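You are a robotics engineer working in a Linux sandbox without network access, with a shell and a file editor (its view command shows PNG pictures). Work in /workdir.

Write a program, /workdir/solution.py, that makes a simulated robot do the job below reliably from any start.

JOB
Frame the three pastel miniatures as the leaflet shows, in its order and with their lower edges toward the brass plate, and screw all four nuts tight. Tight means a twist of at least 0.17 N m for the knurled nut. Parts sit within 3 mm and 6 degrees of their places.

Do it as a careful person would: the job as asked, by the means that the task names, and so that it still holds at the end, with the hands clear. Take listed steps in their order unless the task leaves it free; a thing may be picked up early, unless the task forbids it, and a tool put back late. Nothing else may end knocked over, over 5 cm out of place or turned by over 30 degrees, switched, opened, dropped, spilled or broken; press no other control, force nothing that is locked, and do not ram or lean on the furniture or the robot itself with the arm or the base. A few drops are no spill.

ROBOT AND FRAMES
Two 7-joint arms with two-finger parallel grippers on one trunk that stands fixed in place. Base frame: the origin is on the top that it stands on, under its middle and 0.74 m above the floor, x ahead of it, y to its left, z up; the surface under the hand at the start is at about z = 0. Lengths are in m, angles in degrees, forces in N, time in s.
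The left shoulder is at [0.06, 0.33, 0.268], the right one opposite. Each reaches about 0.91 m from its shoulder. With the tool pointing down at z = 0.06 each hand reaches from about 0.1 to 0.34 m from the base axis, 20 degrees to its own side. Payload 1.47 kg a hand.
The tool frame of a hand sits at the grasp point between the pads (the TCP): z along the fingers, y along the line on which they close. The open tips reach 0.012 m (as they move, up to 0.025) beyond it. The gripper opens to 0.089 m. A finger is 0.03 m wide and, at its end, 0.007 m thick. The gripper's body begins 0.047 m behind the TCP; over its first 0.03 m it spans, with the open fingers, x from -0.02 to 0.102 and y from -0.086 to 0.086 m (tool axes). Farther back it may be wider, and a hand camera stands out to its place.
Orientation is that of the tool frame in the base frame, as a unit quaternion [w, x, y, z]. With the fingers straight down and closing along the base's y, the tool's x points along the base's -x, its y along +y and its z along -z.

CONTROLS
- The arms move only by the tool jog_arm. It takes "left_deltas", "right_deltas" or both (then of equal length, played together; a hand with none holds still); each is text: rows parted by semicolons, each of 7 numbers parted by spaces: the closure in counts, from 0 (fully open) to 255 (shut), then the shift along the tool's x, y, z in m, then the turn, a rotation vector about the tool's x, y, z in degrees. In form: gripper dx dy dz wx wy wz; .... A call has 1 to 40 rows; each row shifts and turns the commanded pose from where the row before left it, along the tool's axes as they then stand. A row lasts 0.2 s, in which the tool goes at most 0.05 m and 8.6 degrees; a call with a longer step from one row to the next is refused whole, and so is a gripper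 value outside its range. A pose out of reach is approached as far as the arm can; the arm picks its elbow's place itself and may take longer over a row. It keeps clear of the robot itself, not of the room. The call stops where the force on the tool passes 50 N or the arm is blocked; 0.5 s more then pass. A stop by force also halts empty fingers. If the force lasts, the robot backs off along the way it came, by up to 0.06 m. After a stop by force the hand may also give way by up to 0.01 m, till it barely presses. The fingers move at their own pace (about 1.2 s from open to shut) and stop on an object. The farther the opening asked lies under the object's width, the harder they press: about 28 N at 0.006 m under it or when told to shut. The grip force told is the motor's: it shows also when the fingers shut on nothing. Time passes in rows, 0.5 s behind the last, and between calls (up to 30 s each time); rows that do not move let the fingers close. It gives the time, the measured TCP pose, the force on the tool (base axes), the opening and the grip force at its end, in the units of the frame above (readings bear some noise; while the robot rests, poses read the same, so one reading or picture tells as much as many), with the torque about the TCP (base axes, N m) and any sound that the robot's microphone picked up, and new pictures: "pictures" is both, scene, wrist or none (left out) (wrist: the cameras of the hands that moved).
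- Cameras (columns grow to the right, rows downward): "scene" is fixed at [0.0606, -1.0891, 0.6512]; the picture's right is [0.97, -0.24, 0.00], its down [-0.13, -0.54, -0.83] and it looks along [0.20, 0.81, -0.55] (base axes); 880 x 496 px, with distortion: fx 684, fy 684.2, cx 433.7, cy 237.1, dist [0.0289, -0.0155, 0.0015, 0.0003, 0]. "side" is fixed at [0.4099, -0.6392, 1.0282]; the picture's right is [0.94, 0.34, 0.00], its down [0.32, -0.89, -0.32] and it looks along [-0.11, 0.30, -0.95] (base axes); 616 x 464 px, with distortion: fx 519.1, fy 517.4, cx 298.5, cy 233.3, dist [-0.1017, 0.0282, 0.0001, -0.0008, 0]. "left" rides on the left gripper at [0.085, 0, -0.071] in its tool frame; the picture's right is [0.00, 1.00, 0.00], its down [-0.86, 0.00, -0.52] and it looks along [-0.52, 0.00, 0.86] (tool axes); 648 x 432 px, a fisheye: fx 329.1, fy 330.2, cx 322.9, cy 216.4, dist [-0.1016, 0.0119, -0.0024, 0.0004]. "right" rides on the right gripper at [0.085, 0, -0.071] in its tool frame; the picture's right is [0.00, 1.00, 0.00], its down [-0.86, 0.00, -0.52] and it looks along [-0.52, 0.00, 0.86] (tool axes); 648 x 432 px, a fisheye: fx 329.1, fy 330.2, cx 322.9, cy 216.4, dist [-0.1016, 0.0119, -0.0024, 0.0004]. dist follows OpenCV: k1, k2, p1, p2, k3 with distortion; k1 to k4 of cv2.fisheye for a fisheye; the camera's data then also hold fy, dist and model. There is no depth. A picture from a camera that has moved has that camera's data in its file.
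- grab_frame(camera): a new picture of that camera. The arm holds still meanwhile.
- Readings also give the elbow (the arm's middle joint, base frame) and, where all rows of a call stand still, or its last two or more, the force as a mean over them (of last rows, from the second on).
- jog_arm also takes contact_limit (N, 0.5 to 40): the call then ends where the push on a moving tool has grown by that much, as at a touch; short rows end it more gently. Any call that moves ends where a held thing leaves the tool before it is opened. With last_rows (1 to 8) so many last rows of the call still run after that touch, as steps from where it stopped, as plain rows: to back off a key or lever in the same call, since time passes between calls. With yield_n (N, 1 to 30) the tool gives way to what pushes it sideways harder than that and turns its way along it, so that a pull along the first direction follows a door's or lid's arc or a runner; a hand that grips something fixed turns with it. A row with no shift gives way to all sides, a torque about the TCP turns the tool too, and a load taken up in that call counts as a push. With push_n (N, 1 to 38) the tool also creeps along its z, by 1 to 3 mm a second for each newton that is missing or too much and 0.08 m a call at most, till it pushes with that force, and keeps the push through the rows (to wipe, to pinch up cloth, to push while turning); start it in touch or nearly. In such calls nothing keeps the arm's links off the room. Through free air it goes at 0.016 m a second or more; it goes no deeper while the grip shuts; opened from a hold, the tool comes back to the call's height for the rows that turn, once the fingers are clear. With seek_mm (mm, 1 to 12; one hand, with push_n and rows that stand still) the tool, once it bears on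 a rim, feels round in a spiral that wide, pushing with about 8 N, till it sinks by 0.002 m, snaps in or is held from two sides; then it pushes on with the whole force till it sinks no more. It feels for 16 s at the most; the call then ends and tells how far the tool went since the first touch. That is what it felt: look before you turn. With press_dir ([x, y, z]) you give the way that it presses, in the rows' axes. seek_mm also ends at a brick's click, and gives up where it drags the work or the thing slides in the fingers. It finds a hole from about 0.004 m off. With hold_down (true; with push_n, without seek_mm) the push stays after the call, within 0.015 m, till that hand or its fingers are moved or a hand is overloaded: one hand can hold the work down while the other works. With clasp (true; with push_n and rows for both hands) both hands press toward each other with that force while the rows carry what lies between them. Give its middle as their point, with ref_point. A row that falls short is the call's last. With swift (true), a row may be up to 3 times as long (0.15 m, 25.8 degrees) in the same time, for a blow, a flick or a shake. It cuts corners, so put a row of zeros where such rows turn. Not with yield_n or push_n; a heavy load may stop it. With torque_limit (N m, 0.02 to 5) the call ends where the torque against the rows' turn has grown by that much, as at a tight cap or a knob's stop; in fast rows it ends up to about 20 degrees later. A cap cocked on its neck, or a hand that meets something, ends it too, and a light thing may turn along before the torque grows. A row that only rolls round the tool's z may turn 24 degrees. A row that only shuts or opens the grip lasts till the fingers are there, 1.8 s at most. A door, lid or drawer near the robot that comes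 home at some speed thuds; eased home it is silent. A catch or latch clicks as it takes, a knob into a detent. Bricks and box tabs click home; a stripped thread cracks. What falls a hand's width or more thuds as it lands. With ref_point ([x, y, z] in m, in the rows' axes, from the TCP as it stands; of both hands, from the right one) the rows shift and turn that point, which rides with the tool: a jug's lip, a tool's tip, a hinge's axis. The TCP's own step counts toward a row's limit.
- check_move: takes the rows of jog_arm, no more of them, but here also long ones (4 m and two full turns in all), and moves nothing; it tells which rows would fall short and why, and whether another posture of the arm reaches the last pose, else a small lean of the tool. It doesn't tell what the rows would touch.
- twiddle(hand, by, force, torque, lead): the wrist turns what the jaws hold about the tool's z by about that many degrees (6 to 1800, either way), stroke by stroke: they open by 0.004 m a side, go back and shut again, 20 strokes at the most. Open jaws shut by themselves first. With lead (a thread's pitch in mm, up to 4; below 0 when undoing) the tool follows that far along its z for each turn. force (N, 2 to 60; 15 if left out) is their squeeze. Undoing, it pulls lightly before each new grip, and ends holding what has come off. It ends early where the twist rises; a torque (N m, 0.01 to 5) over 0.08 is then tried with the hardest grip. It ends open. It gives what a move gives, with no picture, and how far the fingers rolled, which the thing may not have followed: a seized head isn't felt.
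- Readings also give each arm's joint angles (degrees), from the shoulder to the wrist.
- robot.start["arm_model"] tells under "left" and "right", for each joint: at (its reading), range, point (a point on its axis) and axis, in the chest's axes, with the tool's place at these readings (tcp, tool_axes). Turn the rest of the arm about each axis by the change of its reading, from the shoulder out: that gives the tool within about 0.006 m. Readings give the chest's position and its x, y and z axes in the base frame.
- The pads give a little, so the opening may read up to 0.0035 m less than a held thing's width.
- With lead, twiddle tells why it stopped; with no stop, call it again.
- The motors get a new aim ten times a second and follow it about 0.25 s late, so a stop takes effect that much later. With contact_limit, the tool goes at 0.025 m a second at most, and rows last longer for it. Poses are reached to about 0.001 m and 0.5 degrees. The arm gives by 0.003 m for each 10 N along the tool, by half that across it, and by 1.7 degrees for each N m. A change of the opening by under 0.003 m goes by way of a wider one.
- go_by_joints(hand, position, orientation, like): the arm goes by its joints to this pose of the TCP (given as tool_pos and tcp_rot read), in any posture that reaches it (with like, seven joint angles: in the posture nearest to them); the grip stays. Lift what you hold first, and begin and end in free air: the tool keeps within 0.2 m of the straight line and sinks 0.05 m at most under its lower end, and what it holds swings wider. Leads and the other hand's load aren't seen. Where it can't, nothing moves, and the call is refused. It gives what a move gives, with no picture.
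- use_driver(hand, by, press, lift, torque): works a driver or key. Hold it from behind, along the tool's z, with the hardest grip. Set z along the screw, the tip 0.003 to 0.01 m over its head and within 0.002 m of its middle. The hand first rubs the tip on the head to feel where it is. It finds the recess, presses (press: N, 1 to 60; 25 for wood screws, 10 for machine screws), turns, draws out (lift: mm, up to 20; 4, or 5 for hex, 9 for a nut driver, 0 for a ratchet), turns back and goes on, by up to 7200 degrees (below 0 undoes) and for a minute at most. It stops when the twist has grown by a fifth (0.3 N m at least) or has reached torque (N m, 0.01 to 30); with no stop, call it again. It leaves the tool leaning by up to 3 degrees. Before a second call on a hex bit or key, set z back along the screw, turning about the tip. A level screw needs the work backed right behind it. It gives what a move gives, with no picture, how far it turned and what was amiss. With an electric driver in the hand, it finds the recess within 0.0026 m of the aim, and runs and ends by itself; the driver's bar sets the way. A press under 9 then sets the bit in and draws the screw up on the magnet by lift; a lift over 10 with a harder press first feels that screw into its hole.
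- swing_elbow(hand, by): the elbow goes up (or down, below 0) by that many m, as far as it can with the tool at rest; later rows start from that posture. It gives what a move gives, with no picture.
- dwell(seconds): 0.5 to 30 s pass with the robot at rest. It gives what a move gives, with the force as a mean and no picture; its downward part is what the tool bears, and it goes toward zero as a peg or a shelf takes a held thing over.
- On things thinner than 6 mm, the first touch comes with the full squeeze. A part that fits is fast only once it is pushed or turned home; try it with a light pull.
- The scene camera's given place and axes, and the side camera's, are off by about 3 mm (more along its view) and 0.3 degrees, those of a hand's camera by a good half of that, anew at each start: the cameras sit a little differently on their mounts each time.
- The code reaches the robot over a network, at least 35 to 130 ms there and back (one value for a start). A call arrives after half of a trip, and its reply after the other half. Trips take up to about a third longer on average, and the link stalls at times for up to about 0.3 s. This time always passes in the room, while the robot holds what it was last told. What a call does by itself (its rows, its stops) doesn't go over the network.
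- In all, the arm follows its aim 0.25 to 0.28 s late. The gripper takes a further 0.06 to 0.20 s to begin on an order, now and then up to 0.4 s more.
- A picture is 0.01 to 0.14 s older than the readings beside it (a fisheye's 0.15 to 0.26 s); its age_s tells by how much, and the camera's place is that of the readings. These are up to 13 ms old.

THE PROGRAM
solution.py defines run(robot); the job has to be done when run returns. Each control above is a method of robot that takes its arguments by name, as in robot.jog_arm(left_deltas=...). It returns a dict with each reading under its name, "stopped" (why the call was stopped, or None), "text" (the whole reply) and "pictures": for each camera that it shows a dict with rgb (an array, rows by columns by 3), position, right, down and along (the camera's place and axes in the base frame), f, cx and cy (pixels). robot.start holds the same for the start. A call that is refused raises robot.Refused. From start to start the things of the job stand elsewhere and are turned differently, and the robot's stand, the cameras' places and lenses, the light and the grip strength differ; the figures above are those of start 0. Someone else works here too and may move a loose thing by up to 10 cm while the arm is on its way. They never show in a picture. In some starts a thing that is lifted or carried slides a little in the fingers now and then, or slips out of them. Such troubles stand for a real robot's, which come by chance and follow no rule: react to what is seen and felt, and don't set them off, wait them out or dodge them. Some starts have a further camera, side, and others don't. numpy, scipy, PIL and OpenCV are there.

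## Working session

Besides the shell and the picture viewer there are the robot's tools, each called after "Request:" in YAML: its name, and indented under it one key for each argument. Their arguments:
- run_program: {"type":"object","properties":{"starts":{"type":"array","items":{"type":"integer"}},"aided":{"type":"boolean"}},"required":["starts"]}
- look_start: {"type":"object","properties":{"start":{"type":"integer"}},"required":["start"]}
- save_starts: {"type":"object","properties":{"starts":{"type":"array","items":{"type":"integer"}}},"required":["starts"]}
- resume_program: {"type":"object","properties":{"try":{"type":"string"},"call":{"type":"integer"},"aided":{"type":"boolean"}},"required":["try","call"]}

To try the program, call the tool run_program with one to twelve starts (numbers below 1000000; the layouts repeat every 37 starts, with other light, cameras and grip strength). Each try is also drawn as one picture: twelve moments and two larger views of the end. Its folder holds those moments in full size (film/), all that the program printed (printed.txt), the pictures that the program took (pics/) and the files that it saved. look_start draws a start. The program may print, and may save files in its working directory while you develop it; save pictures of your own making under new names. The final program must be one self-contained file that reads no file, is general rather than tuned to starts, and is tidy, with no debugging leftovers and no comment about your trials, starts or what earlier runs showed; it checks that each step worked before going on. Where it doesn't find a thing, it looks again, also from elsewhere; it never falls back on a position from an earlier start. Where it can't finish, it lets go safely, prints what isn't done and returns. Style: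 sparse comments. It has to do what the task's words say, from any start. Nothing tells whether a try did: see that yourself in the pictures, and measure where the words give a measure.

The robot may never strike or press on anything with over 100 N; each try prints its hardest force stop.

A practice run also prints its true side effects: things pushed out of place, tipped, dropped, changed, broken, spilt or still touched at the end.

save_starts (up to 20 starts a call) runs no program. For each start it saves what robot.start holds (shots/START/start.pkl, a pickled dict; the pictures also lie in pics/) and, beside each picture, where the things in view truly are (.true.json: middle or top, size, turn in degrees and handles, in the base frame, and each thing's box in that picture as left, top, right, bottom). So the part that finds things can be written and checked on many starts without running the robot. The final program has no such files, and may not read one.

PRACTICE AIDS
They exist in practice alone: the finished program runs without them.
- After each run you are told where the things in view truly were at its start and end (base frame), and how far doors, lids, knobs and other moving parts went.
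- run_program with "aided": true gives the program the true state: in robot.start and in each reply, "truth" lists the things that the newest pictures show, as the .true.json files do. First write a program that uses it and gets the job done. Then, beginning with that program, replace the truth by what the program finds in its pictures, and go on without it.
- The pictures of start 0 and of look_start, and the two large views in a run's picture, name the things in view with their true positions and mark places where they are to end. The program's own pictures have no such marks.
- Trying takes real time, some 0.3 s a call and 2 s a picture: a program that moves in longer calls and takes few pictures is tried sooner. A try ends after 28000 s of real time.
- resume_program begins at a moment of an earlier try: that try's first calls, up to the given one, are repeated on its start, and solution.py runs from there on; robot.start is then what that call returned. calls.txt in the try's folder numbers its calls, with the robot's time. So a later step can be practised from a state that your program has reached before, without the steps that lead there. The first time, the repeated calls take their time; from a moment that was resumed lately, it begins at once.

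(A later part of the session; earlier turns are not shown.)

```bash
cd /workdir && cat dev/p8_handle.py
```

```text
# ---------------------------------------------------------------- picking up and putting down

class Grip:
    """A way to hold a part: the tool's pose in the part's frame and the width between the pads."""

    def __init__(self, kind, yaw, pitch, slide, height, corner):
        w, l, t = SIZE[kind]
        lengthwise = kind == "miniature" and yaw % 180 == 0
        self.width, self.pitch = l if lengthwise else w, pitch
        R = downward(yaw) @ rot(Y, pitch)
        tips = rot(Z, yaw) @ X * slide * (w if lengthwise else l) + (height - t) * Z
        tips += corner * np.sign(R[2, 0]) * R[:, 0] + (0.005 if abs(pitch) > 60 else 0) * R[:, 2]
        self.T = pose(tips - reach(self.width) * R[:, 2], R)
        self.cost = abs(pitch) / 15 + 6 * abs(slide) + 120 * height + 20 * corner + 0.8 * lengthwise
        # A steeply held nut is let go leaning, and settles by itself.
        self.lean = turned_about(-t / 2 * Z, R[:, 1], -np.sign(pitch) * np.clip(abs(pitch) - 45, 0, 35))


def all_grips(kind):
    yaws = {"miniature": (90, 270, 0, 180), "bar": (90, 270), "nut": range(0, 360, 15)}[kind]
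    slides = (0,) if kind == "nut" else (0, 0.15, -0.15, 0.3, -0.3)
    ways = [way for way in itertools.product(yaws, range(-45, 46, 15), slides, (0.004, 0.0065), (0, 0.01))
            if way[1] or not way[4]]
    if kind == "nut":
        ways += itertools.product(yaws, (60, -60, 75, -75, 90, -90), slides, (0.007, 0.011), (0,))
    return sorted((Grip(kind, *way) for way in ways), key=lambda grip: grip.cost)


GRIPS = {kind: all_grips(kind) for kind in ("miniature", "bar", "nut")}


def backed(T, distance):
    return T @ pose([0, 0, -distance])


def loaded_shape(kind, width, hold):
    return np.vstack([hand_balls(width), placed(hold, part_balls(kind))])


class Pick:
    def __init__(self, hand, grip, opening, grasp, exits):
        self.hand, self.grip, self.opening, self.grasp, self.exits = hand, grip, opening, grasp, exits
        self.hover, self.first, self.last = raised(backed(grasp, 0.05), 0.03), None, None


class Handler(Scout):
    CARRY, DROP = 0.08, 0.011

    def approach(self, part, hand, grip, space):
        """How the hand can come in for this grip and get the part out again, if there is room."""
        grasp = part.T @ grip.T
        if space.tool_room(grasp, hand_balls(grip.width)) < 0.001:
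            return None
        if any(distance < 0.006 and angle < 20 for distance, angle in (gap(grasp, T) for T in self.failed)):
            return None
        for opening in np.minimum(grip.width + np.array([0.022, 0.013, 0.008]), OPEN):
            shape = hand_balls(opening)
            if all(space.tool_room(backed(grasp, back), shape) > 0.001 for back in (0, 0.012, 0.025, 0.05)):
                break
        else:
            return None
        laden = loaded_shape(part.kind, grip.width, inv(grip.T))
        for aside in (0, 0.012, -0.012, 0.022, -0.022):
            out = raised(shifted(grasp, aside * self.board[:3, 0]), 0.005)
            if all(space.tool_room(raised(out, up), laden) > 0.002 for up in (0.004, 0.012, 0.02, 0.03, 0.045)):
                top = raised(out, self.CARRY + SIZE[part.kind][2] - part.T[2, 3])
                pick = Pick(hand, grip, opening, grasp, [raised(grasp, 0.005), out, top] if aside else [top])
                pick.first = space.posture([pick.hover, grasp, top], shape)
                if pick.first is not None:
                    pick.last = space.follow(pick.first, [grasp, top])[-1]
                    return pick
                break
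        return None

    def delivery(self, part, hold, width, goals, space, q, drop=0.0):
        """The first goal, raised by drop at most, at which a hand that holds the part so has room to let go."""
        laden = loaded_shape(part.kind, width, hold)
        shape = loaded_shape(part.kind, width + 0.005, hold) if drop else hand_balls(width + 0.005)
        for goal in goals:
            for height in np.arange(0, drop + 1e-4, 0.0015):
                T = raised(goal, height) @ inv(hold)
                if space.tool_room(T, shape) > 0.0005:
                    if space.carry(q, space.chain.forward(q)[0], [self.above(part, goal) @ inv(hold), T], laden):
                        return raised(goal, height)
                    break
        return None

    def above(self, part, goal):
        return raised(goal, self.CARRY + SIZE[part.kind][2] - goal[2, 3])

    def free_spots(self, part, hand):
        """Flat, open places within easy reach of this hand and of the one that works at the frame."""
        w, l, t = SIZE[part.kind]
        radius = np.hypot(w, l) / 2
        boxes = self.fixtures()[2:] + self.frame_boxes() + self.part_boxes(part)
        points = sheet(self.board @ pose([0.1, -0.16, 0]), 0.42, 0.22, 0.02).reshape(-1, 3)
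        off = self.off_board(points).max(1)
        points[:, 2] = np.where(off < 0, BOARD_TOP, 0) + t
        spans = [np.linalg.norm((points - h.chain.shoulder)[:, :2], axis=1) for h in (self.main, hand)]
        good = (np.abs(off) > radius + 0.006) & (spans[0] > 0.27) & (spans[0] < 0.66) & (spans[1] > 0.25)
        spots = []
        for point, span in zip(points[good], np.abs(np.array(spans) - 0.44).max(0)[good]):
            ball = np.array([[*point, radius]])
            room = min(room_to_boxes(ball, boxes), room_to_balls(ball, MAST) - 0.06)
            if room > 0.008:
                spots.append((span - 4 * min(room, 0.035), point))
        return [pose(point, rot(Z, yaw)) for _, point in sorted(spots, key=lambda s: s[0])[:40:4]
                for yaw in range(0, 360, 45)]

    def picks(self, part, seats):
        """Ways to pick the part up, with whether it can go straight to a seat or must be laid down first."""
        main, spaces = self.main, {hand: self.space(hand, part, alone=True) for hand in self.hands}
        if part.kind != "nut" or tilt_of(part.T) < 5:
            for grip in GRIPS[part.kind]:
                if grip.cost > 3 or (part.kind == "nut" and grip.pitch):
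                    continue
                pick = self.approach(part, main, grip, spaces[main])
                if pick and self.delivery(part, inv(grip.T), grip.width, seats, spaces[main], pick.last) is not None:
                    yield pick, True
        spots = {hand: self.free_spots(part, hand) for hand in self.hands}
        for grip, hand in itertools.product(GRIPS[part.kind], self.by_reach(part.T[:3, 3])):
            pick = self.approach(part, hand, grip, spaces[hand])
            if pick and self.delivery(part, inv(grip.T), grip.width, [T @ grip.lean for T in spots[hand]],
                                      spaces[hand], pick.last, self.DROP) is not None:
                yield pick, False

    def seats(self, part):
        """Where the part may go, as the frame now lies; turned copies where its symmetry allows."""
        t = SIZE[part.kind][2]
        if part.kind == "miniature":
            places = [pose([WINDOW_X[ORDER.index(part.name)], WINDOW_Y, t - WINDOW_DEPTH])]
        elif part.kind == "bar":
            places = [pose([x, 0, t], rot(Z, yaw)) for x in (STUDS[0, 0], STUDS[1, 0]) for yaw in (0, 180)]
        else:
            places = [pose([*stud, t + STUD_TOP - MAT_TOP], rot(Z, yaw)) for stud in STUDS for yaw in range(0, 360, 45)]
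        taken = [p.seat[:2, 3] for p in self.parts if p.kind == part.kind and p.seat is not None and p is not part]
        return [self.frame @ T for T in places if all(np.linalg.norm(T[:2, 3] - at) > 0.02 for at in taken)]

    def reach_for(self, part):
        """Brings a hand over the part; tells how it will take it, and whether it can then go straight to a seat."""
        for pick, direct in itertools.islice(self.picks(part, self.seats(part)), 12):
            self.park(self.other(pick.hand))
            pick.hand.open(pick.opening)
            if self.go(pick.hand, pick.hover, pick.grasp, pick.exits[-1]):
                return pick, direct
        raise Trouble(f"no hand can get at the {part.name}")

    def sidestep(self, hand):
        space, shape = self.space(hand), hand.shape()
        for side in (0.05, -0.05, 0.025, -0.025):
            T = raised(hand.aim @ pose([0, side, 0]), 0.01)
            q = hand.chain.solve(T, hand.joints)
            if q is not None and space.arm_room(q, shape, 0.012) > 0:
                return hand.move(T, step=0.04)

    def take(self, part):
        """Picks the part up; gives the hand, and whether it can go straight to a seat."""
        earlier = self.look_round(part.middle) if part.kind == "nut" and tilt_of(part.T) > 5 else []
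        if part not in self.parts:
            raise Trouble(f"the {part.name} is not where it was seen")
        pick, direct = self.reach_for(part)
        hand, grip, planned = pick.hand, pick.grip, part.T
        views = [self.look(hand)]
        self.sidestep(hand)
        views.append(self.look(hand))
        self.locate(part, views, earlier)
        self.notice(views, part.middle, 0.13, but=part)
        pick, expected = self.approach(part, hand, grip, self.space(hand, part)), part.T
        if not pick or gap(planned, expected)[1] > 25:
            raise Trouble(f"the {part.name} needs another grip")
        hand.open(pick.opening)
        hand.move(pick.hover, backed(pick.grasp, 0.05), backed(pick.grasp, 0.028), step=0.03)
        views.append(self.look(hand))
        self.locate(part, views[-1:], views[:-1] + earlier)
        if np.linalg.norm(part.middle - middle_of(part.kind, expected)) > 0.003 or gap(expected, part.T)[1] > 10:
            raise Trouble(f"the {part.name} is not where it was seen")
        if part.kind == "miniature":
            part.face = max((grain(view, part.T) for view in views), key=lambda face: np.abs(face).sum())
        grasp = part.T @ grip.T
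        self.failed.append(grasp)
        hand.move(backed(grasp, 0.026))
        if hand.feel(grasp, 4) > 0.002:
            raise Trouble(f"the fingers met something on their way to the {part.name}")
        hand.open(grip.width - 0.01, rows=3)
        if not hand.holds or abs(hand.read("opening") - grip.width + 0.001) > 0.003:
            raise Trouble(f"the fingers did not close on the {part.name}")
        self.failed.pop()
        hand.load, hand.hold, hand.grip, part.T = part, inv(hand.aim) @ part.T, grip, None
        hand.move(raised(hand.aim, 0.004), *pick.exits, step=0.012)
        return hand, direct

    @staticmethod
    def gauge(hand, view):
        """Measures how the part lies between the pads, where it may have slid and turned."""
        part, hold = hand.load, hand.hold
        if part.kind == "miniature":
            motions = np.array([[0, 0, 0.004, 0, 0, 0], [0, 0, 0, *0.1 * hold[1, :3]]])
            T, support = match_face(view, view.tool @ hold, part.face, motions)
        else:
            pivot = pose(middle_of(part.kind, hold))
            outline, start = outline_at(inv(pivot) @ hold, OUTLINES[part.kind]), view.tool @ pivot
            doubt = [0.004, 0.0005, 0.002, 0.5, 5, 0.5]
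            T, support = fit([view], start, outline, other_colour, doubt, (4, 3))
            slides = itertools.product((0, 0.006, -0.006, 0.012, -0.012), (0, 0.005), (0, 0.2, -0.2))
            for x, z, pitch in sorted(slides, key=lambda slide: np.abs(slide) @ [1, 1, 0.03]):
                if support < 0.8:
                    slid = fit([view], start @ twist([x, 0, z, 0, pitch, 0]), outline, other_colour, doubt, (12, 6, 3))
                    T, support = slid if slid[1] > support + 0.04 else (T, support)
            T = T @ inv(pivot) @ hold
        if support < 0.6:
            raise Trouble(f"the {part.name} cannot be made out in the fingers")
        hand.hold = inv(view.tool) @ T

    def let_go(self, hand, by):
        part, T = hand.load, hand.pose @ hand.hold
        hand.open(hand.read("opening") + by, rows=2)
        part.T = T
        hand.move(backed(hand.aim, 0.02), raised(backed(hand.aim, 0.03), 0.055), step=0.02)

    def lay_down(self, hand):
        part, grip = hand.load, hand.grip
        spots = [T @ grip.lean for T in self.free_spots(part, hand)]
        goal = self.delivery(part, hand.hold, grip.width, spots, self.space(hand), hand.joints, self.DROP)
        if goal is None:
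            raise Trouble(f"there is no place to lay the {part.name} down")
        self.carry(hand, self.above(part, goal) @ inv(hand.hold), goal @ inv(hand.hold))
        self.gauge(hand, self.look(hand))
        T = goal @ inv(hand.hold)
        hand.move(raised(T, 0.012), step=0.025)
        hand.feel(raised(T, -0.002), 3)
        self.let_go(hand, 0.012)
        part.T = self.resting(part.kind, part.middle, heading(part.T[:3, 0]))[0]

    def line_up(self, hand, entry):
        """Brings the held part to just above where it enters its seat; gives the seat in the frame's axes."""
        part = hand.load
        goal = self.delivery(part, hand.hold, hand.grip.width, self.seats(part), self.space(hand), hand.joints)
        if goal is None:
            raise Trouble(f"the {part.name} cannot reach its seat")
        seat = inv(self.frame) @ goal
        self.carry(hand, self.above(part, goal) @ inv(hand.hold), goal @ inv(hand.hold))
        for height in (0.012, 0.004):
            view = self.look(hand)
            self.gauge(hand, view)
            self.check_frame([view])
            hand.move(raised(self.frame @ seat, entry + height) @ inv(hand.hold), step=0.015)
        return seat

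    def insert(self, hand):
        part = hand.load
        entry = WINDOW_DEPTH if part.kind == "miniature" else STUD_TOP - MAT_TOP
        for _ in range(3):
            seat = self.line_up(hand, entry)
            goal = self.frame @ seat @ inv(hand.hold)
            hand.feel(raised(goal, -0.003), 6)
            if part.kind == "bar" and hand.pose[2, 3] - goal[2, 3] > 0.0018:
                hand.press(6, 18)
            if hand.pose[2, 3] - goal[2, 3] < 0.0018:
                break
            hand.move(self.above(part, self.frame @ seat) @ inv(hand.hold), step=0.01)
        else:
            raise Trouble(f"the {part.name} does not go into its seat")
        hand.move(raised(hand.aim, 0.0005))
        self.let_go(hand, 0.007 if part.kind == "miniature" else 0.005)
        part.seat, part.T = seat, self.frame @ seat
        self.check_seats(hand)

    def sits(self, part, view):
        if part.kind == "miniature":
            T, support = match_face(view, part.T, part.face, np.array([[0, 0, 0, 0, 0, 0.05]]))
        else:
            hiders = self.part_boxes(part) + self.frame_boxes()
            T, support = fit([view], part.T, OUTLINES["bar"], other_colour, [0.002, 0.002, 0, 0, 0, 2], (5, 3), hiders)
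        rim = rectangle(0, 0, *np.array(SIZE[part.kind][:2]) / 2)[:, 0]
        return support > 0.6 and np.abs(apply(inv(part.T) @ T, rim) - rim).max() < 0.0025

    def check_seats(self, hand):
        """Looks the frame over; a part that shows in its seat in none of the pictures counts as loose again."""
        doubted = [p for p in self.parts if p.seat is not None]
        for distance in (0.2, 0.17, 0.19, 0.15):
            target = np.mean([p.middle for p in doubted], 0) if distance == 0.2 else doubted[0].middle
            view = self.look_at(hand, target, distance)
            if view:
                self.check_frame([view])
                doubted = [part for part in doubted if not self.sits(part, view)]
                if not doubted:
                    return
        for part in doubted:
            part.seat = None
        raise Trouble(f"the {doubted[0].name} does not lie in its seat")

    def screw_on(self, hand):
        nut = hand.load
        for _ in range(3):
            seat = self.line_up(hand, 0)
            goal, free = self.frame @ seat @ inv(hand.hold), hand.strain()
            hand.feel(raised(goal, -0.006), 5)
            hand.press(5, 6)
            if hand.pose[2, 3] < goal[2, 3] - 0.001:
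                break
            # A nut that the thread has caught holds the hand back.
            hand.move(raised(hand.aim, 0.004))
            if hand.strain()[2] < free[2] - 0.9:
                hand.move(raised(hand.aim, -0.004))
                break
            hand.move(self.above(nut, self.frame @ seat) @ inv(hand.hold), step=0.01)
        else:
            raise Trouble("the nut does not go onto its stud")
        middle = middle_of("nut", hand.pose @ hand.hold)
        hand.open(SIZE["nut"][0] + 0.009, rows=3)
        nut.seat = raised(seat, SIZE["bar"][2] + SIZE["pane"][2] - STUD_TOP + MAT_TOP)
        nut.T = self.frame @ nut.seat
        hand.move(self.over_nut(middle, self.entered(nut), heading(hand.aim[:3, 0])), step=0.003)
        self.tighten(hand, nut)

    @staticmethod
    def entered(nut):
        return nut.T[2, 3] + THREAD_TURNS * THREAD_PITCH

    @staticmethod
    def over_nut(middle, top, yaw):
        return pose([*middle[:2], top - SIZE["nut"][2] + 0.004 + reach(SIZE["nut"][0])], downward(yaw))

    def tighten(self, hand, nut):
        """Turns the nut under the hand till the twist rises, then feels whether it is down on the pane."""
        rolled, stopped = 0, ""
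        while not stopped and rolled < 360 * (THREAD_TURNS + 2):
            reply = hand.call("twiddle", hand=hand.side, by=float(np.clip(360 * THREAD_TURNS - rolled + 120, 240, 900)),
                              force=15, torque=TWIST, lead=1000 * THREAD_PITCH)
            rolled, stopped = rolled + max(reply["fingers rolled"], 30), reply["stopped"] or ""
        hand.aim, hand.asked = hand.pose, hand.read("opening")
        hand.move(raised(hand.aim, 0.04), step=0.015)
        height = self.touch(hand, nut.seat[:3, 3], 3)
        nut.tight = "rose to the torque" in stopped and abs(height) < 0.002
        if not nut.tight:
            raise Trouble(f"the nut is {1000 * height:.0f} mm high after {rolled / 360:.1f} turns ({stopped})")

    def touch(self, hand, point, force):
        """How far above this point on the frame the shut fingers first meet something."""
        point = apply(self.frame, point)
        hand.open(0.002)
        for turn in (0, 90, -90, 180):
            T = pose(point + reach(0.002) * Z, downward(heading(hand.aim[:3, 0]) + turn))
            if self.go(hand, raised(T, 0.04), T):
                hand.move(raised(T, 0.018))
                hand.feel(raised(T, -0.004), force)
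                height = hand.pose[2, 3] - T[2, 3]
                hand.move(raised(T, 0.05), step=0.015)
                return height
        raise Trouble("the hand cannot get over the frame")
```

```bash
cd /workdir && cat dev/p4_fit.py dev/p5_parts.py
```

```text
# ---------------------------------------------------------------- fitting outlines to pictures
# An outline maps the eye's place to points on a thing's visible edges, the edges' directions and the way out.

def rectangle(x, y, half_x, half_y, z=0.0, step=0.004):
    rows = []
    for out, along, a, b in ((X, Y, half_x, half_y), (Y, X, half_y, half_x)):
        for side in (1, -1):
            rows += [[[x, y, z] + side * a * out + s * along, along, side * out]
                     for s in np.linspace(0.003 - b, b - 0.003, int(2 * b / step))]
    return np.array(rows)


MAT_EDGES = np.vstack([rectangle(0, 0, *np.array(SIZE["frame"][:2]) / 2, step=0.005)]
                      + [rectangle(x, WINDOW_Y, *WINDOW_HALF, step=0.005) * [[1], [1], [-1]] for x in WINDOW_X]
                      + [rectangle(0, -0.0485, 0.03, 0.0065, 0.0007, 0.003) * [[1], [1], [-1]]])


def mat_outline(eye):
    return MAT_EDGES


BOARD_EDGES = rectangle(*BOARD_MIDDLE, *BOARD_HALF, BOARD_TOP, 0.012)


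def board_outline(eye):
    return BOARD_EDGES


LEAFLET_SLOPE = rot(X, 60)
LEAFLET_EDGES = rectangle(0, 0.1485, 0.21, 0.1485, step=0.006)
LEAFLET_EDGES = LEAFLET_EDGES[LEAFLET_EDGES[:, 0, 1] < 0.2] @ LEAFLET_SLOPE.T


def leaflet_outline(eye):
    return LEAFLET_EDGES


def circle(x, y, z, radius, n=20):
    turn = np.linspace(0, 2 * np.pi, n, endpoint=False)
    out = np.c_[np.cos(turn), np.sin(turn), 0 * turn]
    return np.stack([[x, y, z] + radius * out, np.cross(Z, out), out], 1)


def box_outline(size, marks=()):
    half, edges = np.array(size) / 2, []
    for (a, b, c), sb, sc in itertools.product(((0, 1, 2), (1, 0, 2), (2, 0, 1)), (1, -1), (1, -1)):
        along, out = np.eye(3)[a], sb * np.eye(3)[b] + sc * np.eye(3)[c]
        steps = np.linspace(0.0025 - half[a], half[a] - 0.0025, int(size[a] / (0.003 if size[a] > 0.03 else 0.002)) - 1)
        edges.append((b, sb, c, sc, np.array([[out * half + s * along - half[2] * Z, along, out] for s in steps])))

    def outline(eye):
        e = eye + half[2] * Z
        facing = [(int(sb * e[b] > half[b]) + int(sc * e[c] > half[c]), c == 2 and sc == 1, rows)
                  for b, sb, c, sc, rows in edges]
        return np.vstack([rows for front, top, rows in facing if front == 1 or (front == 2 and top)] + list(marks))
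    return outline


NUT_RIMS = [circle(0, 0, z, radius, 48) for radius, z in ((0.011, 0), (0.0125, -0.002), (0.0125, -0.014),
                                                          (0.0095, -0.016))]


def nut_outline(eye):
    r, out = SIZE["nut"][0] / 2, NUT_RIMS[0][:, 2]
    faces, rows = [Z, 4 * out + 3 * Z, out, 2 * out - 3 * Z, -Z], []
    for i, rim in enumerate(NUT_RIMS):
        before, after = (((eye - rim[:, 0]) * face).sum(1) > 0 for face in faces[i:i + 2])
        edges = np.stack([rim[:, 0], rim[:, 1], unit(faces[i]) + unit(faces[i + 1])], 1)
        rows.append(edges[(before != after) | (before & (i == 0))])
    if np.hypot(*eye[:2]) > 3 * r:
        for side in (1, -1):
            n = rot(Z, heading(eye) + side * np.degrees(np.arccos(r / np.hypot(*eye[:2])))) @ X
            rows.append([[r * n + z * Z, Z, n] for z in np.linspace(-0.003, -0.013, 6)])
    return np.vstack(rows)


OUTLINES = {"miniature": box_outline(SIZE["miniature"]), "nut": nut_outline,
            "bar": box_outline(SIZE["bar"], [circle(0, y, 0, 0.0049) for y in STUDS[:2, 1]])}


PANE_EDGES = np.vstack([rectangle(0, 0, *np.array(SIZE["pane"][:2]) / 2)]
                       + [circle(*stud, 0, 0.0039, 12) * [[1], [1], [-1]] for stud in STUDS])


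def pane_outline(eye):
    return PANE_EDGES


def outline_at(T, outline):
    """The outline of a thing that stands at T."""
    def moved(eye):
        edges = outline(apply(inv(T), eye)) @ T[:3, :3].T
        edges[:, 0] += T[:3, 3]
        return edges
    return moved


def other_colour(inside, outside):
    return np.linalg.norm(inside - outside, axis=-1) / np.sqrt(3)


def whiter_inside(inside, outside):
    return np.maximum(inside[..., 2] - outside[..., 2], 0)


def brighter_inside(inside, outside):
    return np.maximum(inside.mean(-1) - outside.mean(-1), 0)


def veiled_inside(inside, outside):
    return np.maximum((inside - outside) @ [-1.67, 2.33, 0.33], 0)


def find_edges(view, T, outline, contrast, radius, hiders):
    """For each visible outline point: its place, the pixel shift per m of its motion, the contrast across it."""
    edges = outline(apply(inv(T), view.eye))
    points, along, out = apply(T, edges[:, 0]), edges[:, 1] @ T[:3, :3].T, edges[:, 2] @ T[:3, :3].T
    pixels = view.project(points)
    slope = np.stack([view.project(points + 1e-4 * axis) - pixels for axis in np.eye(3)], -1) / 1e-4
    tangent = unit(np.einsum("nij,nj->ni", slope, along))
    normal = tangent[:, ::-1] * [-1, 1]
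    normal *= np.where(np.einsum("ni,nij,nj->n", normal, slope, out) < 0, -1, 1)[:, None]
    seen = view.shows(pixels + 2 * normal) & view.shows(pixels - 2 * normal)
    if hiders:
        seen &= ~behind(view.eye, points, hiders)
    if not seen.any():
        return None
    points, pixels, tangent, normal = points[seen], pixels[seen], tangent[seen], normal[seen]
    offsets = np.arange(-radius - 1, radius + 1.1, 0.5)
    line = pixels[:, None] + offsets[:, None] * normal[:, None]
    profile = sum(view.sample(line + k * tangent[:, None]) for k in (-2, -1, 0, 1, 2)) / 5
    strength = contrast(profile[:, :-4], profile[:, 4:]) * view.shows(line)[:, 2:-2]
    shade = cv2.blur(profile.mean(2), (13, 1), borderType=cv2.BORDER_REPLICATE)[:, 2:-2] + 12
    return points, np.einsum("ni,nij->nj", normal, slope[seen]), offsets[2:-2], strength, shade


def pick_edges(offsets, strength, shade, expected, spread, faint):
    """Offset of the most telling edge near where it is expected, and how far it can be trusted."""
    peak = np.zeros(strength.shape, bool)
    peak[:, 1:-1] = (strength[:, 1:-1] >= strength[:, :-2]) & (strength[:, 1:-1] > strength[:, 2:])
    clear = peak * np.minimum(strength / shade / faint, 2.5) ** 2
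    at = (clear / (1 + ((offsets - expected[:, None]) / spread) ** 2)).argmax(1)
    rows = np.arange(len(at))
    near = np.abs(offsets - offsets[at, None]) < 1.6
    mass = np.maximum(strength - 0.6 * strength[rows, at, None], 0) * near + 1e-9
    return (mass * offsets).sum(1) / mass.sum(1), np.clip(clear[rows, at] - 0.25, 0, 1)


def motion_rows(points, slope, T):
    return np.c_[slope @ T[:3, :3], np.cross(points - T[:3, 3], slope) @ T[:3, :3]]


def settle_edges(J, found, doubt, prior, radius, faint):
    """Least-squares step that lays the outline on the edges found; also the share of it that then lies on one."""
    offsets, strength, shade = found
    step = np.zeros(J.shape[1])
    for spread in np.geomspace(radius, max(0.6, radius / 5), 5):
        offset, trust = pick_edges(offsets, strength, shade, J @ step, spread, faint)
        weight = trust / (1 + ((offset - J @ step) / spread) ** 2) ** 2 / (1 + spread) ** 2
        step = np.linalg.solve(J.T @ (weight[:, None] * J) + np.diag(doubt ** -2.0),
                               J.T @ (weight * offset) + prior / doubt ** 2)
    return step, trust * (np.abs(offset - J @ step) < 1.0)


def fit(views, T, outline, contrast, doubt, radii=(10, 5, 3), hiders=(), faint=0.1):
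    """Moves T onto the thing; doubt is how far it may be off along and about its own axes (m, degrees)."""
    doubt = np.maximum(np.r_[doubt[:3], np.radians(doubt[3:])], 1e-7)
    start, hits = T, np.zeros(1)
    for radius in radii:
        found = [f for f in (find_edges(view, T, outline, contrast, radius, hiders) for view in views) if f]
        if sum(len(f[0]) for f in found) < 12:
            return T, 0.0
        points, slope, strength, shade = (np.concatenate([f[i] for f in found]) for i in (0, 1, 3, 4))
        back = inv(T) @ start
        step, hits = settle_edges(motion_rows(points, slope, T), (found[0][2], strength, shade), doubt,
                                  np.r_[back[:3, 3], rotvec(back[:3, :3])], radius, faint)
        T = T @ twist(step)
    return T, hits.mean()


def fit_frame(views, T, hiders=(), radii=(10, 5, 3)):
    return fit(views, T, mat_outline, brighter_inside, [0.01, 0.01, 0, 0, 0, 5], radii, hiders, 0.08)


def fit_mount(views, frame, mount):
    """Finds the frame, and where the camera sits on its hand, from views all round the frame."""
    doubt = np.r_[0.02, 0.02, [1e-7] * 3, 0.2, [0.002] * 3, [0.005] * 3]
    hits = np.zeros(1)
    for radius in (10, 6, 3, 3):
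        rows, parts = [], []
        for view in views:
            view.T = view.tool @ mount
            found = find_edges(view, frame, mat_outline, brighter_inside, radius, ())
            if found:
                rows.append(np.c_[motion_rows(*found[:2], frame), -motion_rows(*found[:2], view.T)])
                parts.append(found)
        if not parts:
            break
        back = inv(mount) @ MOUNT
        step, hits = settle_edges(np.vstack(rows), (parts[0][2], *(np.vstack([f[i] for f in parts]) for i in (3, 4))),
                                  doubt, np.r_[np.zeros(6), back[:3, 3], rotvec(back[:3, :3])], radius, 0.2)
        frame, mount = frame @ twist(step[:6]), mount @ twist(step[6:])
    return frame, mount, hits.mean()


# ---------------------------------------------------------------- spotting things

def stamp(half, yaw, step):
    """A thing's own x and y at each cell of a square patch in which it lies turned by yaw."""
    cells = sheet(pose(R=rot(Z, -yaw)), half, half, step)
    return cells[..., 0], cells[..., 1]


def correlate(image, kernel):
    return cv2.filter2D(image, -1, kernel.astype(np.float32), borderType=cv2.BORDER_CONSTANT)


def spot_frame(view):
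    """Best match for the white mat with its dark windows and brass plate: pose and likeness."""
    step = 0.005
    ground = sheet(pose([0.5, 0, MAT_TOP]), 0.55, 0.75, step)
    pixels = view.project(ground)
    shown = view.shows(pixels).astype(np.float32)
    image = view.sample(pixels).min(2) / 255 * shown
    best = 0.0, None
    for yaw in range(0, 360, 6):
        x, y = stamp(0.16, yaw, step)
        area = (np.abs(x) < 0.142) & (np.abs(y) < 0.072)
        pattern = np.where((np.abs(x) < 0.13) & (np.abs(y) < 0.06), 1.0, 0.4)
        pattern[(np.abs(np.abs(np.abs(x) - 0.036) - 0.036) < WINDOW_HALF[0])
                & (np.abs(y - WINDOW_Y) < WINDOW_HALF[1])] = 0.2
        pattern[(np.abs(x) < 0.03) & (np.abs(y + 0.049) < 0.0065)] = 0.2
        pattern = (pattern - pattern[area].mean()) / pattern[area].std() * area
        count = np.maximum(correlate(shown, area), 1)
        mean = correlate(image, area) / count
        spread = np.sqrt(np.maximum(correlate(image * image, area) / count - mean * mean, 0) + 0.003)
        likeness = (correlate(image, pattern) - mean * correlate(shown, pattern)) / spread / area.sum()
        at = np.unravel_index(likeness.argmax(), likeness.shape)
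        if likeness[at] > best[0]:
            best = likeness[at], pose(ground[at], rot(Z, yaw))
    return best


# ---------------------------------------------------------------- finding the loose parts
# Redness, yellowness and lightness against the grey board, in bands from a miniature's upper edge to its lower.
LOOKS = {"sunset": [[0.21, 0.24, 0.26, 0.26, 0.21, -0.12, -0.17, -0.10, 0.10, 0.11],
                    [-0.08, 0.02, 0.14, 0.25, 0.28, -0.19, -0.22, -0.07, 0.22, 0.23],
                    [0.26, 0.30, 0.31, 0.33, 0.31, -0.01, 0.01, 0.10, 0.29, 0.29]],
         "birch": [[0.19, 0.18, 0.20, 0.20, 0.13, 0.03, 0.03, 0.24, 0.30, 0.38],
                   [0.57, 0.59, 0.63, 0.60, 0.40, 0.18, 0.14, 0.37, 0.45, 0.56],
                   [0.16, 0.18, 0.18, 0.16, 0.09, -0.01, -0.07, 0.00, -0.03, -0.16]],
         "moonlight": [[-0.24, -0.24, -0.21, -0.24, -0.25, -0.26, -0.36, -0.23, -0.28, -0.39],
                       [-0.55, -0.56, -0.50, -0.56, -0.59, -0.59, -0.56, -0.33, -0.42, -0.58],
                       [-0.45, -0.44, -0.36, -0.47, -0.50, -0.49, -0.28, 0.02, -0.10, -0.30]]}
CELL, GRAIN = 0.002, 0.0005


def kind_of(name):
    return "miniature" if name in ORDER else name


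def tints(rgb):
    r, g, b = np.moveaxis(np.log(rgb + 6), -1, 0)
    return np.stack([r - g, (r + g) / 2 - b, (r + g + b) / 3], -1)


def clarity(view, points):
    """How well the view shows these points of a level surface; 1 is just enough."""
    way = view.eye - points
    distance = np.linalg.norm(way, axis=-1)
    inside = np.minimum(cv2.distanceTransform(view.usable, cv2.DIST_L2, 3) / 20, 1)
    return (way[..., 2] / distance) ** 6 / distance ** 4 / 3 * view.sample(view.project(points), inside)


def chart(views, ground):
    """The tints on a grid of points as the views together show them, and the clarity there."""
    weights = [clarity(view, ground) for view in views]
    total = sum(weights) + 1e-9
    rgb = sum(view.sample(view.project(ground)) * weight[..., None] for view, weight in zip(views, weights))
    return tints(rgb / total[..., None]).astype(np.float32), total


def edges_by_heading(image, shown):
    """For every fifth degree, how plainly the chart's tint changes that way at each cell, from 0 to 1."""
    inner = cv2.erode(shown.astype(np.uint8), np.ones((3, 3), np.uint8))[..., None]
    x, y = (cv2.Sobel(image / np.float32([0.08, 0.13, 0.2]), -1, dx, 1 - dx, scale=0.25) * inner for dx in (0, 1))
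    xx, xy, yy = (x * x).sum(2), (x * y).sum(2), (y * y).sum(2)
    edges = {}
    for yaw in range(0, 180, 5):
        c, s = np.float32(rot(Z, yaw)[:2, 0])
        across = np.clip(c * c * xx + 2 * c * s * xy + s * s * yy, 0, xx + yy)
        plain = np.clip(np.sqrt(across) - 1.2 * np.sqrt(xx + yy - across), 0, 1)
        edges[yaw] = cv2.dilate(plain, np.ones((2, 2), np.uint8), anchor=(0, 0))
    return edges


def gathered(image, offsets):
    """At each cell, the image's mean over these offsets from it."""
    cells = np.round(offsets[:, :2] / CELL - 0.5).astype(int)
    pad = np.abs(cells).max()
    padded, (n, m) = np.pad(image, pad), image.shape
    return sum(padded[i:i + n, j:j + m] for i, j in cells + pad) / len(cells)


def peaks(score, least, most):
    tops = np.argwhere((score > least) & (score == cv2.dilate(score, np.ones((5, 5), np.uint8))))
    kept = []
    for at in sorted(map(tuple, tops), key=lambda at: -score[at]):
        if len(kept) < most and all(np.hypot(*np.subtract(at, other)) * CELL > 0.018 for other in kept):
            kept.append(at)
    return kept


def spot_boxes(kind, edges, image):
    """Cells and yaws at which the chart shows the outline of a miniature, a bar or the pane."""
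    half, scores, light = np.array(SIZE[kind][:2]) / 2, [], image[..., 2]
    pits = np.clip((cv2.blur(light, (9, 9)) - cv2.blur(light, (2, 2), anchor=(0, 0))) / 0.3, 0, 1)
    for yaw in edges:
        R, sides = rot(Z, yaw), []
        for a, b in ((0, 1), (1, 0)):
            line = np.linspace(-1, 1, int(half[b] / 0.004) + 2)[:, None] * (half[b] - 0.003) * R[:, b]
            sides += [gathered(edges[(yaw + 90 * a) % 180], line + side * half[a] * R[:, a]) for side in (1, -1)]
        ends = gathered(pits, STUDS[:2, 1:] * R[:, 1]) if kind == "bar" else np.minimum(*sides[2:])
        scores.append((sum(sides) / 2 + np.minimum(*sides[:2]) + ends) / 4)
    return [(at, 5 * int(np.argmax([score[at] for score in scores]))) for at in peaks(np.max(scores, 0), 0.55, 7)]


def spot_nuts(edges, image, shown):
    """Cells at which the chart shows something small and round, or small and golden."""
    ring = np.array([rot(Z, yaw) @ X for yaw in range(0, 360, 20)])
    circular = sum(gathered(edges[20 * i % 180], 0.012 * ring[i:i + 1]) for i in range(18)) / 18
    gold = np.clip(image[..., 1] - 1.5 * np.abs(image[..., 0] - 0.1), 0, 0.7) * shown
    golden = cv2.blur(gold, (7, 7)) - np.max([gathered(gold, 0.023 * ring[i:i + 3]) for i in range(0, 18, 3)], 0)
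    return [(at, 0) for at in peaks(np.float32((np.maximum(circular, 0.4 + golden) + 0.3 * golden) * shown), 0.65, 9)]


def best_views(views, point, most=3):
    ranked = sorted(((clarity(view, point[None])[0], i) for i, view in enumerate(views)), reverse=True)
    return [views[i] for clear, i in ranked[:most] if clear > 0.3]


def hollowness(views, T):
    """How much darker a face is at T than round about it, in the view that faces it best; None if none does."""
    points = apply(T, np.vstack([circle(0, 0, 0, radius, 12)[:, 0] for radius in (0.0015, 0.0072)]))
    facing = [(unit(view.eye - T[:3, 3]) @ T[:3, 2], i) for i, view in enumerate(views)
              if view.shows(view.project(points)).all()]
    if not facing or max(facing)[0] < 0.3:
        return None
    view = views[max(facing)[1]]
    light = tints(view.sample(view.project(points)))[:, 2]
    return np.median(light[12:]) - light[:12].mean()


def flipped(kind, T):
    return T @ turned_about([0, 0, -SIZE[kind][2] / 2], X, 180)


def middle_of(kind, T):
    return apply(T, [0, 0, -SIZE[kind][2] / 2])


def name_picture(views, T, grey):
    """Which miniature lies at T, if any: its name, and T with y toward its upper edge."""
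    image, clear = chart(views, sheet(T @ pose([0, 0.0019, 0]), 0.022, 0.0361, 0.0038)[:, :-1])
    weight = (clear > 1e-6)[..., None] + 1e-9
    bands = (((image - grey) * weight).sum(0) / weight.sum(0)).reshape(10, 2, 3).mean(1)
    seen = (clear > 1e-6).mean(0).reshape(10, 2).min(1) > 0.4
    if seen.sum() < 7:
        return None
    # The hand's shadow makes the lightness slope, so only what departs from a straight line counts.
    line, matches = np.vander(np.flatnonzero(seen), 2), []
    for name, turn in itertools.product(ORDER, (0, 180)):
        a, b = ((c - line @ np.linalg.pinv(line) @ c * Z - c.mean(0) * [0.6, 0.6, 0]) / [0.06, 0.1, 0.2]
                for c in (np.array(LOOKS[name]).T[::1 if turn else -1][seen], bands[seen]))
        strength = np.clip((a * b).sum() / (a * a).sum(), 0.6, 1.4)
        matches.append((np.sqrt(np.mean((b / strength - a) ** 2)), name, turn))
    (mismatch, name, turn), (second, _, _) = sorted(matches)[:2]
    return (name, T @ pose(R=rot(Z, turn))) if mismatch < min(1.2, 0.7 * second) else None


def grain(view, T, margin=0):
    """The fine detail of a miniature's face as if seen from straight above, with a margin of so many cells."""
    pixels = view.project(sheet(T, 0.025 + margin * GRAIN, 0.036 + margin * GRAIN, GRAIN))
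    image, shown = np.log(view.sample(pixels) + 6), view.shows(pixels)[..., None].astype(np.float32)
    smooth = cv2.GaussianBlur(image * shown, (0, 0), 4) / (cv2.GaussianBlur(shown, (0, 0), 4)[..., None] + 1e-6)
    return np.clip(image - smooth, -0.25, 0.25) * shown


def match_face(view, T, face, motions):
    """Slides T, and tries these other motions of it, till the face seen earlier lies on the view's; also how well."""
    def slid(T, margin):
        likeness = cv2.matchTemplate(grain(view, T, margin), face, cv2.TM_CCORR_NORMED)
        likeness = cv2.resize(likeness, None, fx=5, fy=5, interpolation=cv2.INTER_CUBIC)
        at = np.unravel_index(likeness.argmax(), likeness.shape)
        return T @ pose([*((np.array(at) - 2) / 5 - margin) * GRAIN, 0]), float(likeness[at])

    steps = np.array(list(itertools.product((0, 1, -1), repeat=len(motions)))) @ motions
    best = max((slid(T @ twist(size * step), 32) for size in (1, 2) for step in steps), key=lambda found: found[1])
    for size in (0.5, 0.5, 0.25, 0.25, 0.12, 0.06):
        best = max((slid(best[0] @ twist(size * step), 8) for step in steps), key=lambda found: found[1])
    return best


def goldenness(views, T, grey):
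    points = middle_of("nut", T) + np.vstack([circle(0, 0, 0.004, r, 12)[:, 0] for r in (0.004, 0.008, 0.0105)])
    seen = [tints(view.sample(view.project(points)))[view.shows(view.project(points))] - grey for view in views]
    return max((np.percentile(t[:, 1] - t[:, 0] + 0.4 * np.maximum(t[:, 2], 0), 70) for t in seen if len(t)), default=0)
```

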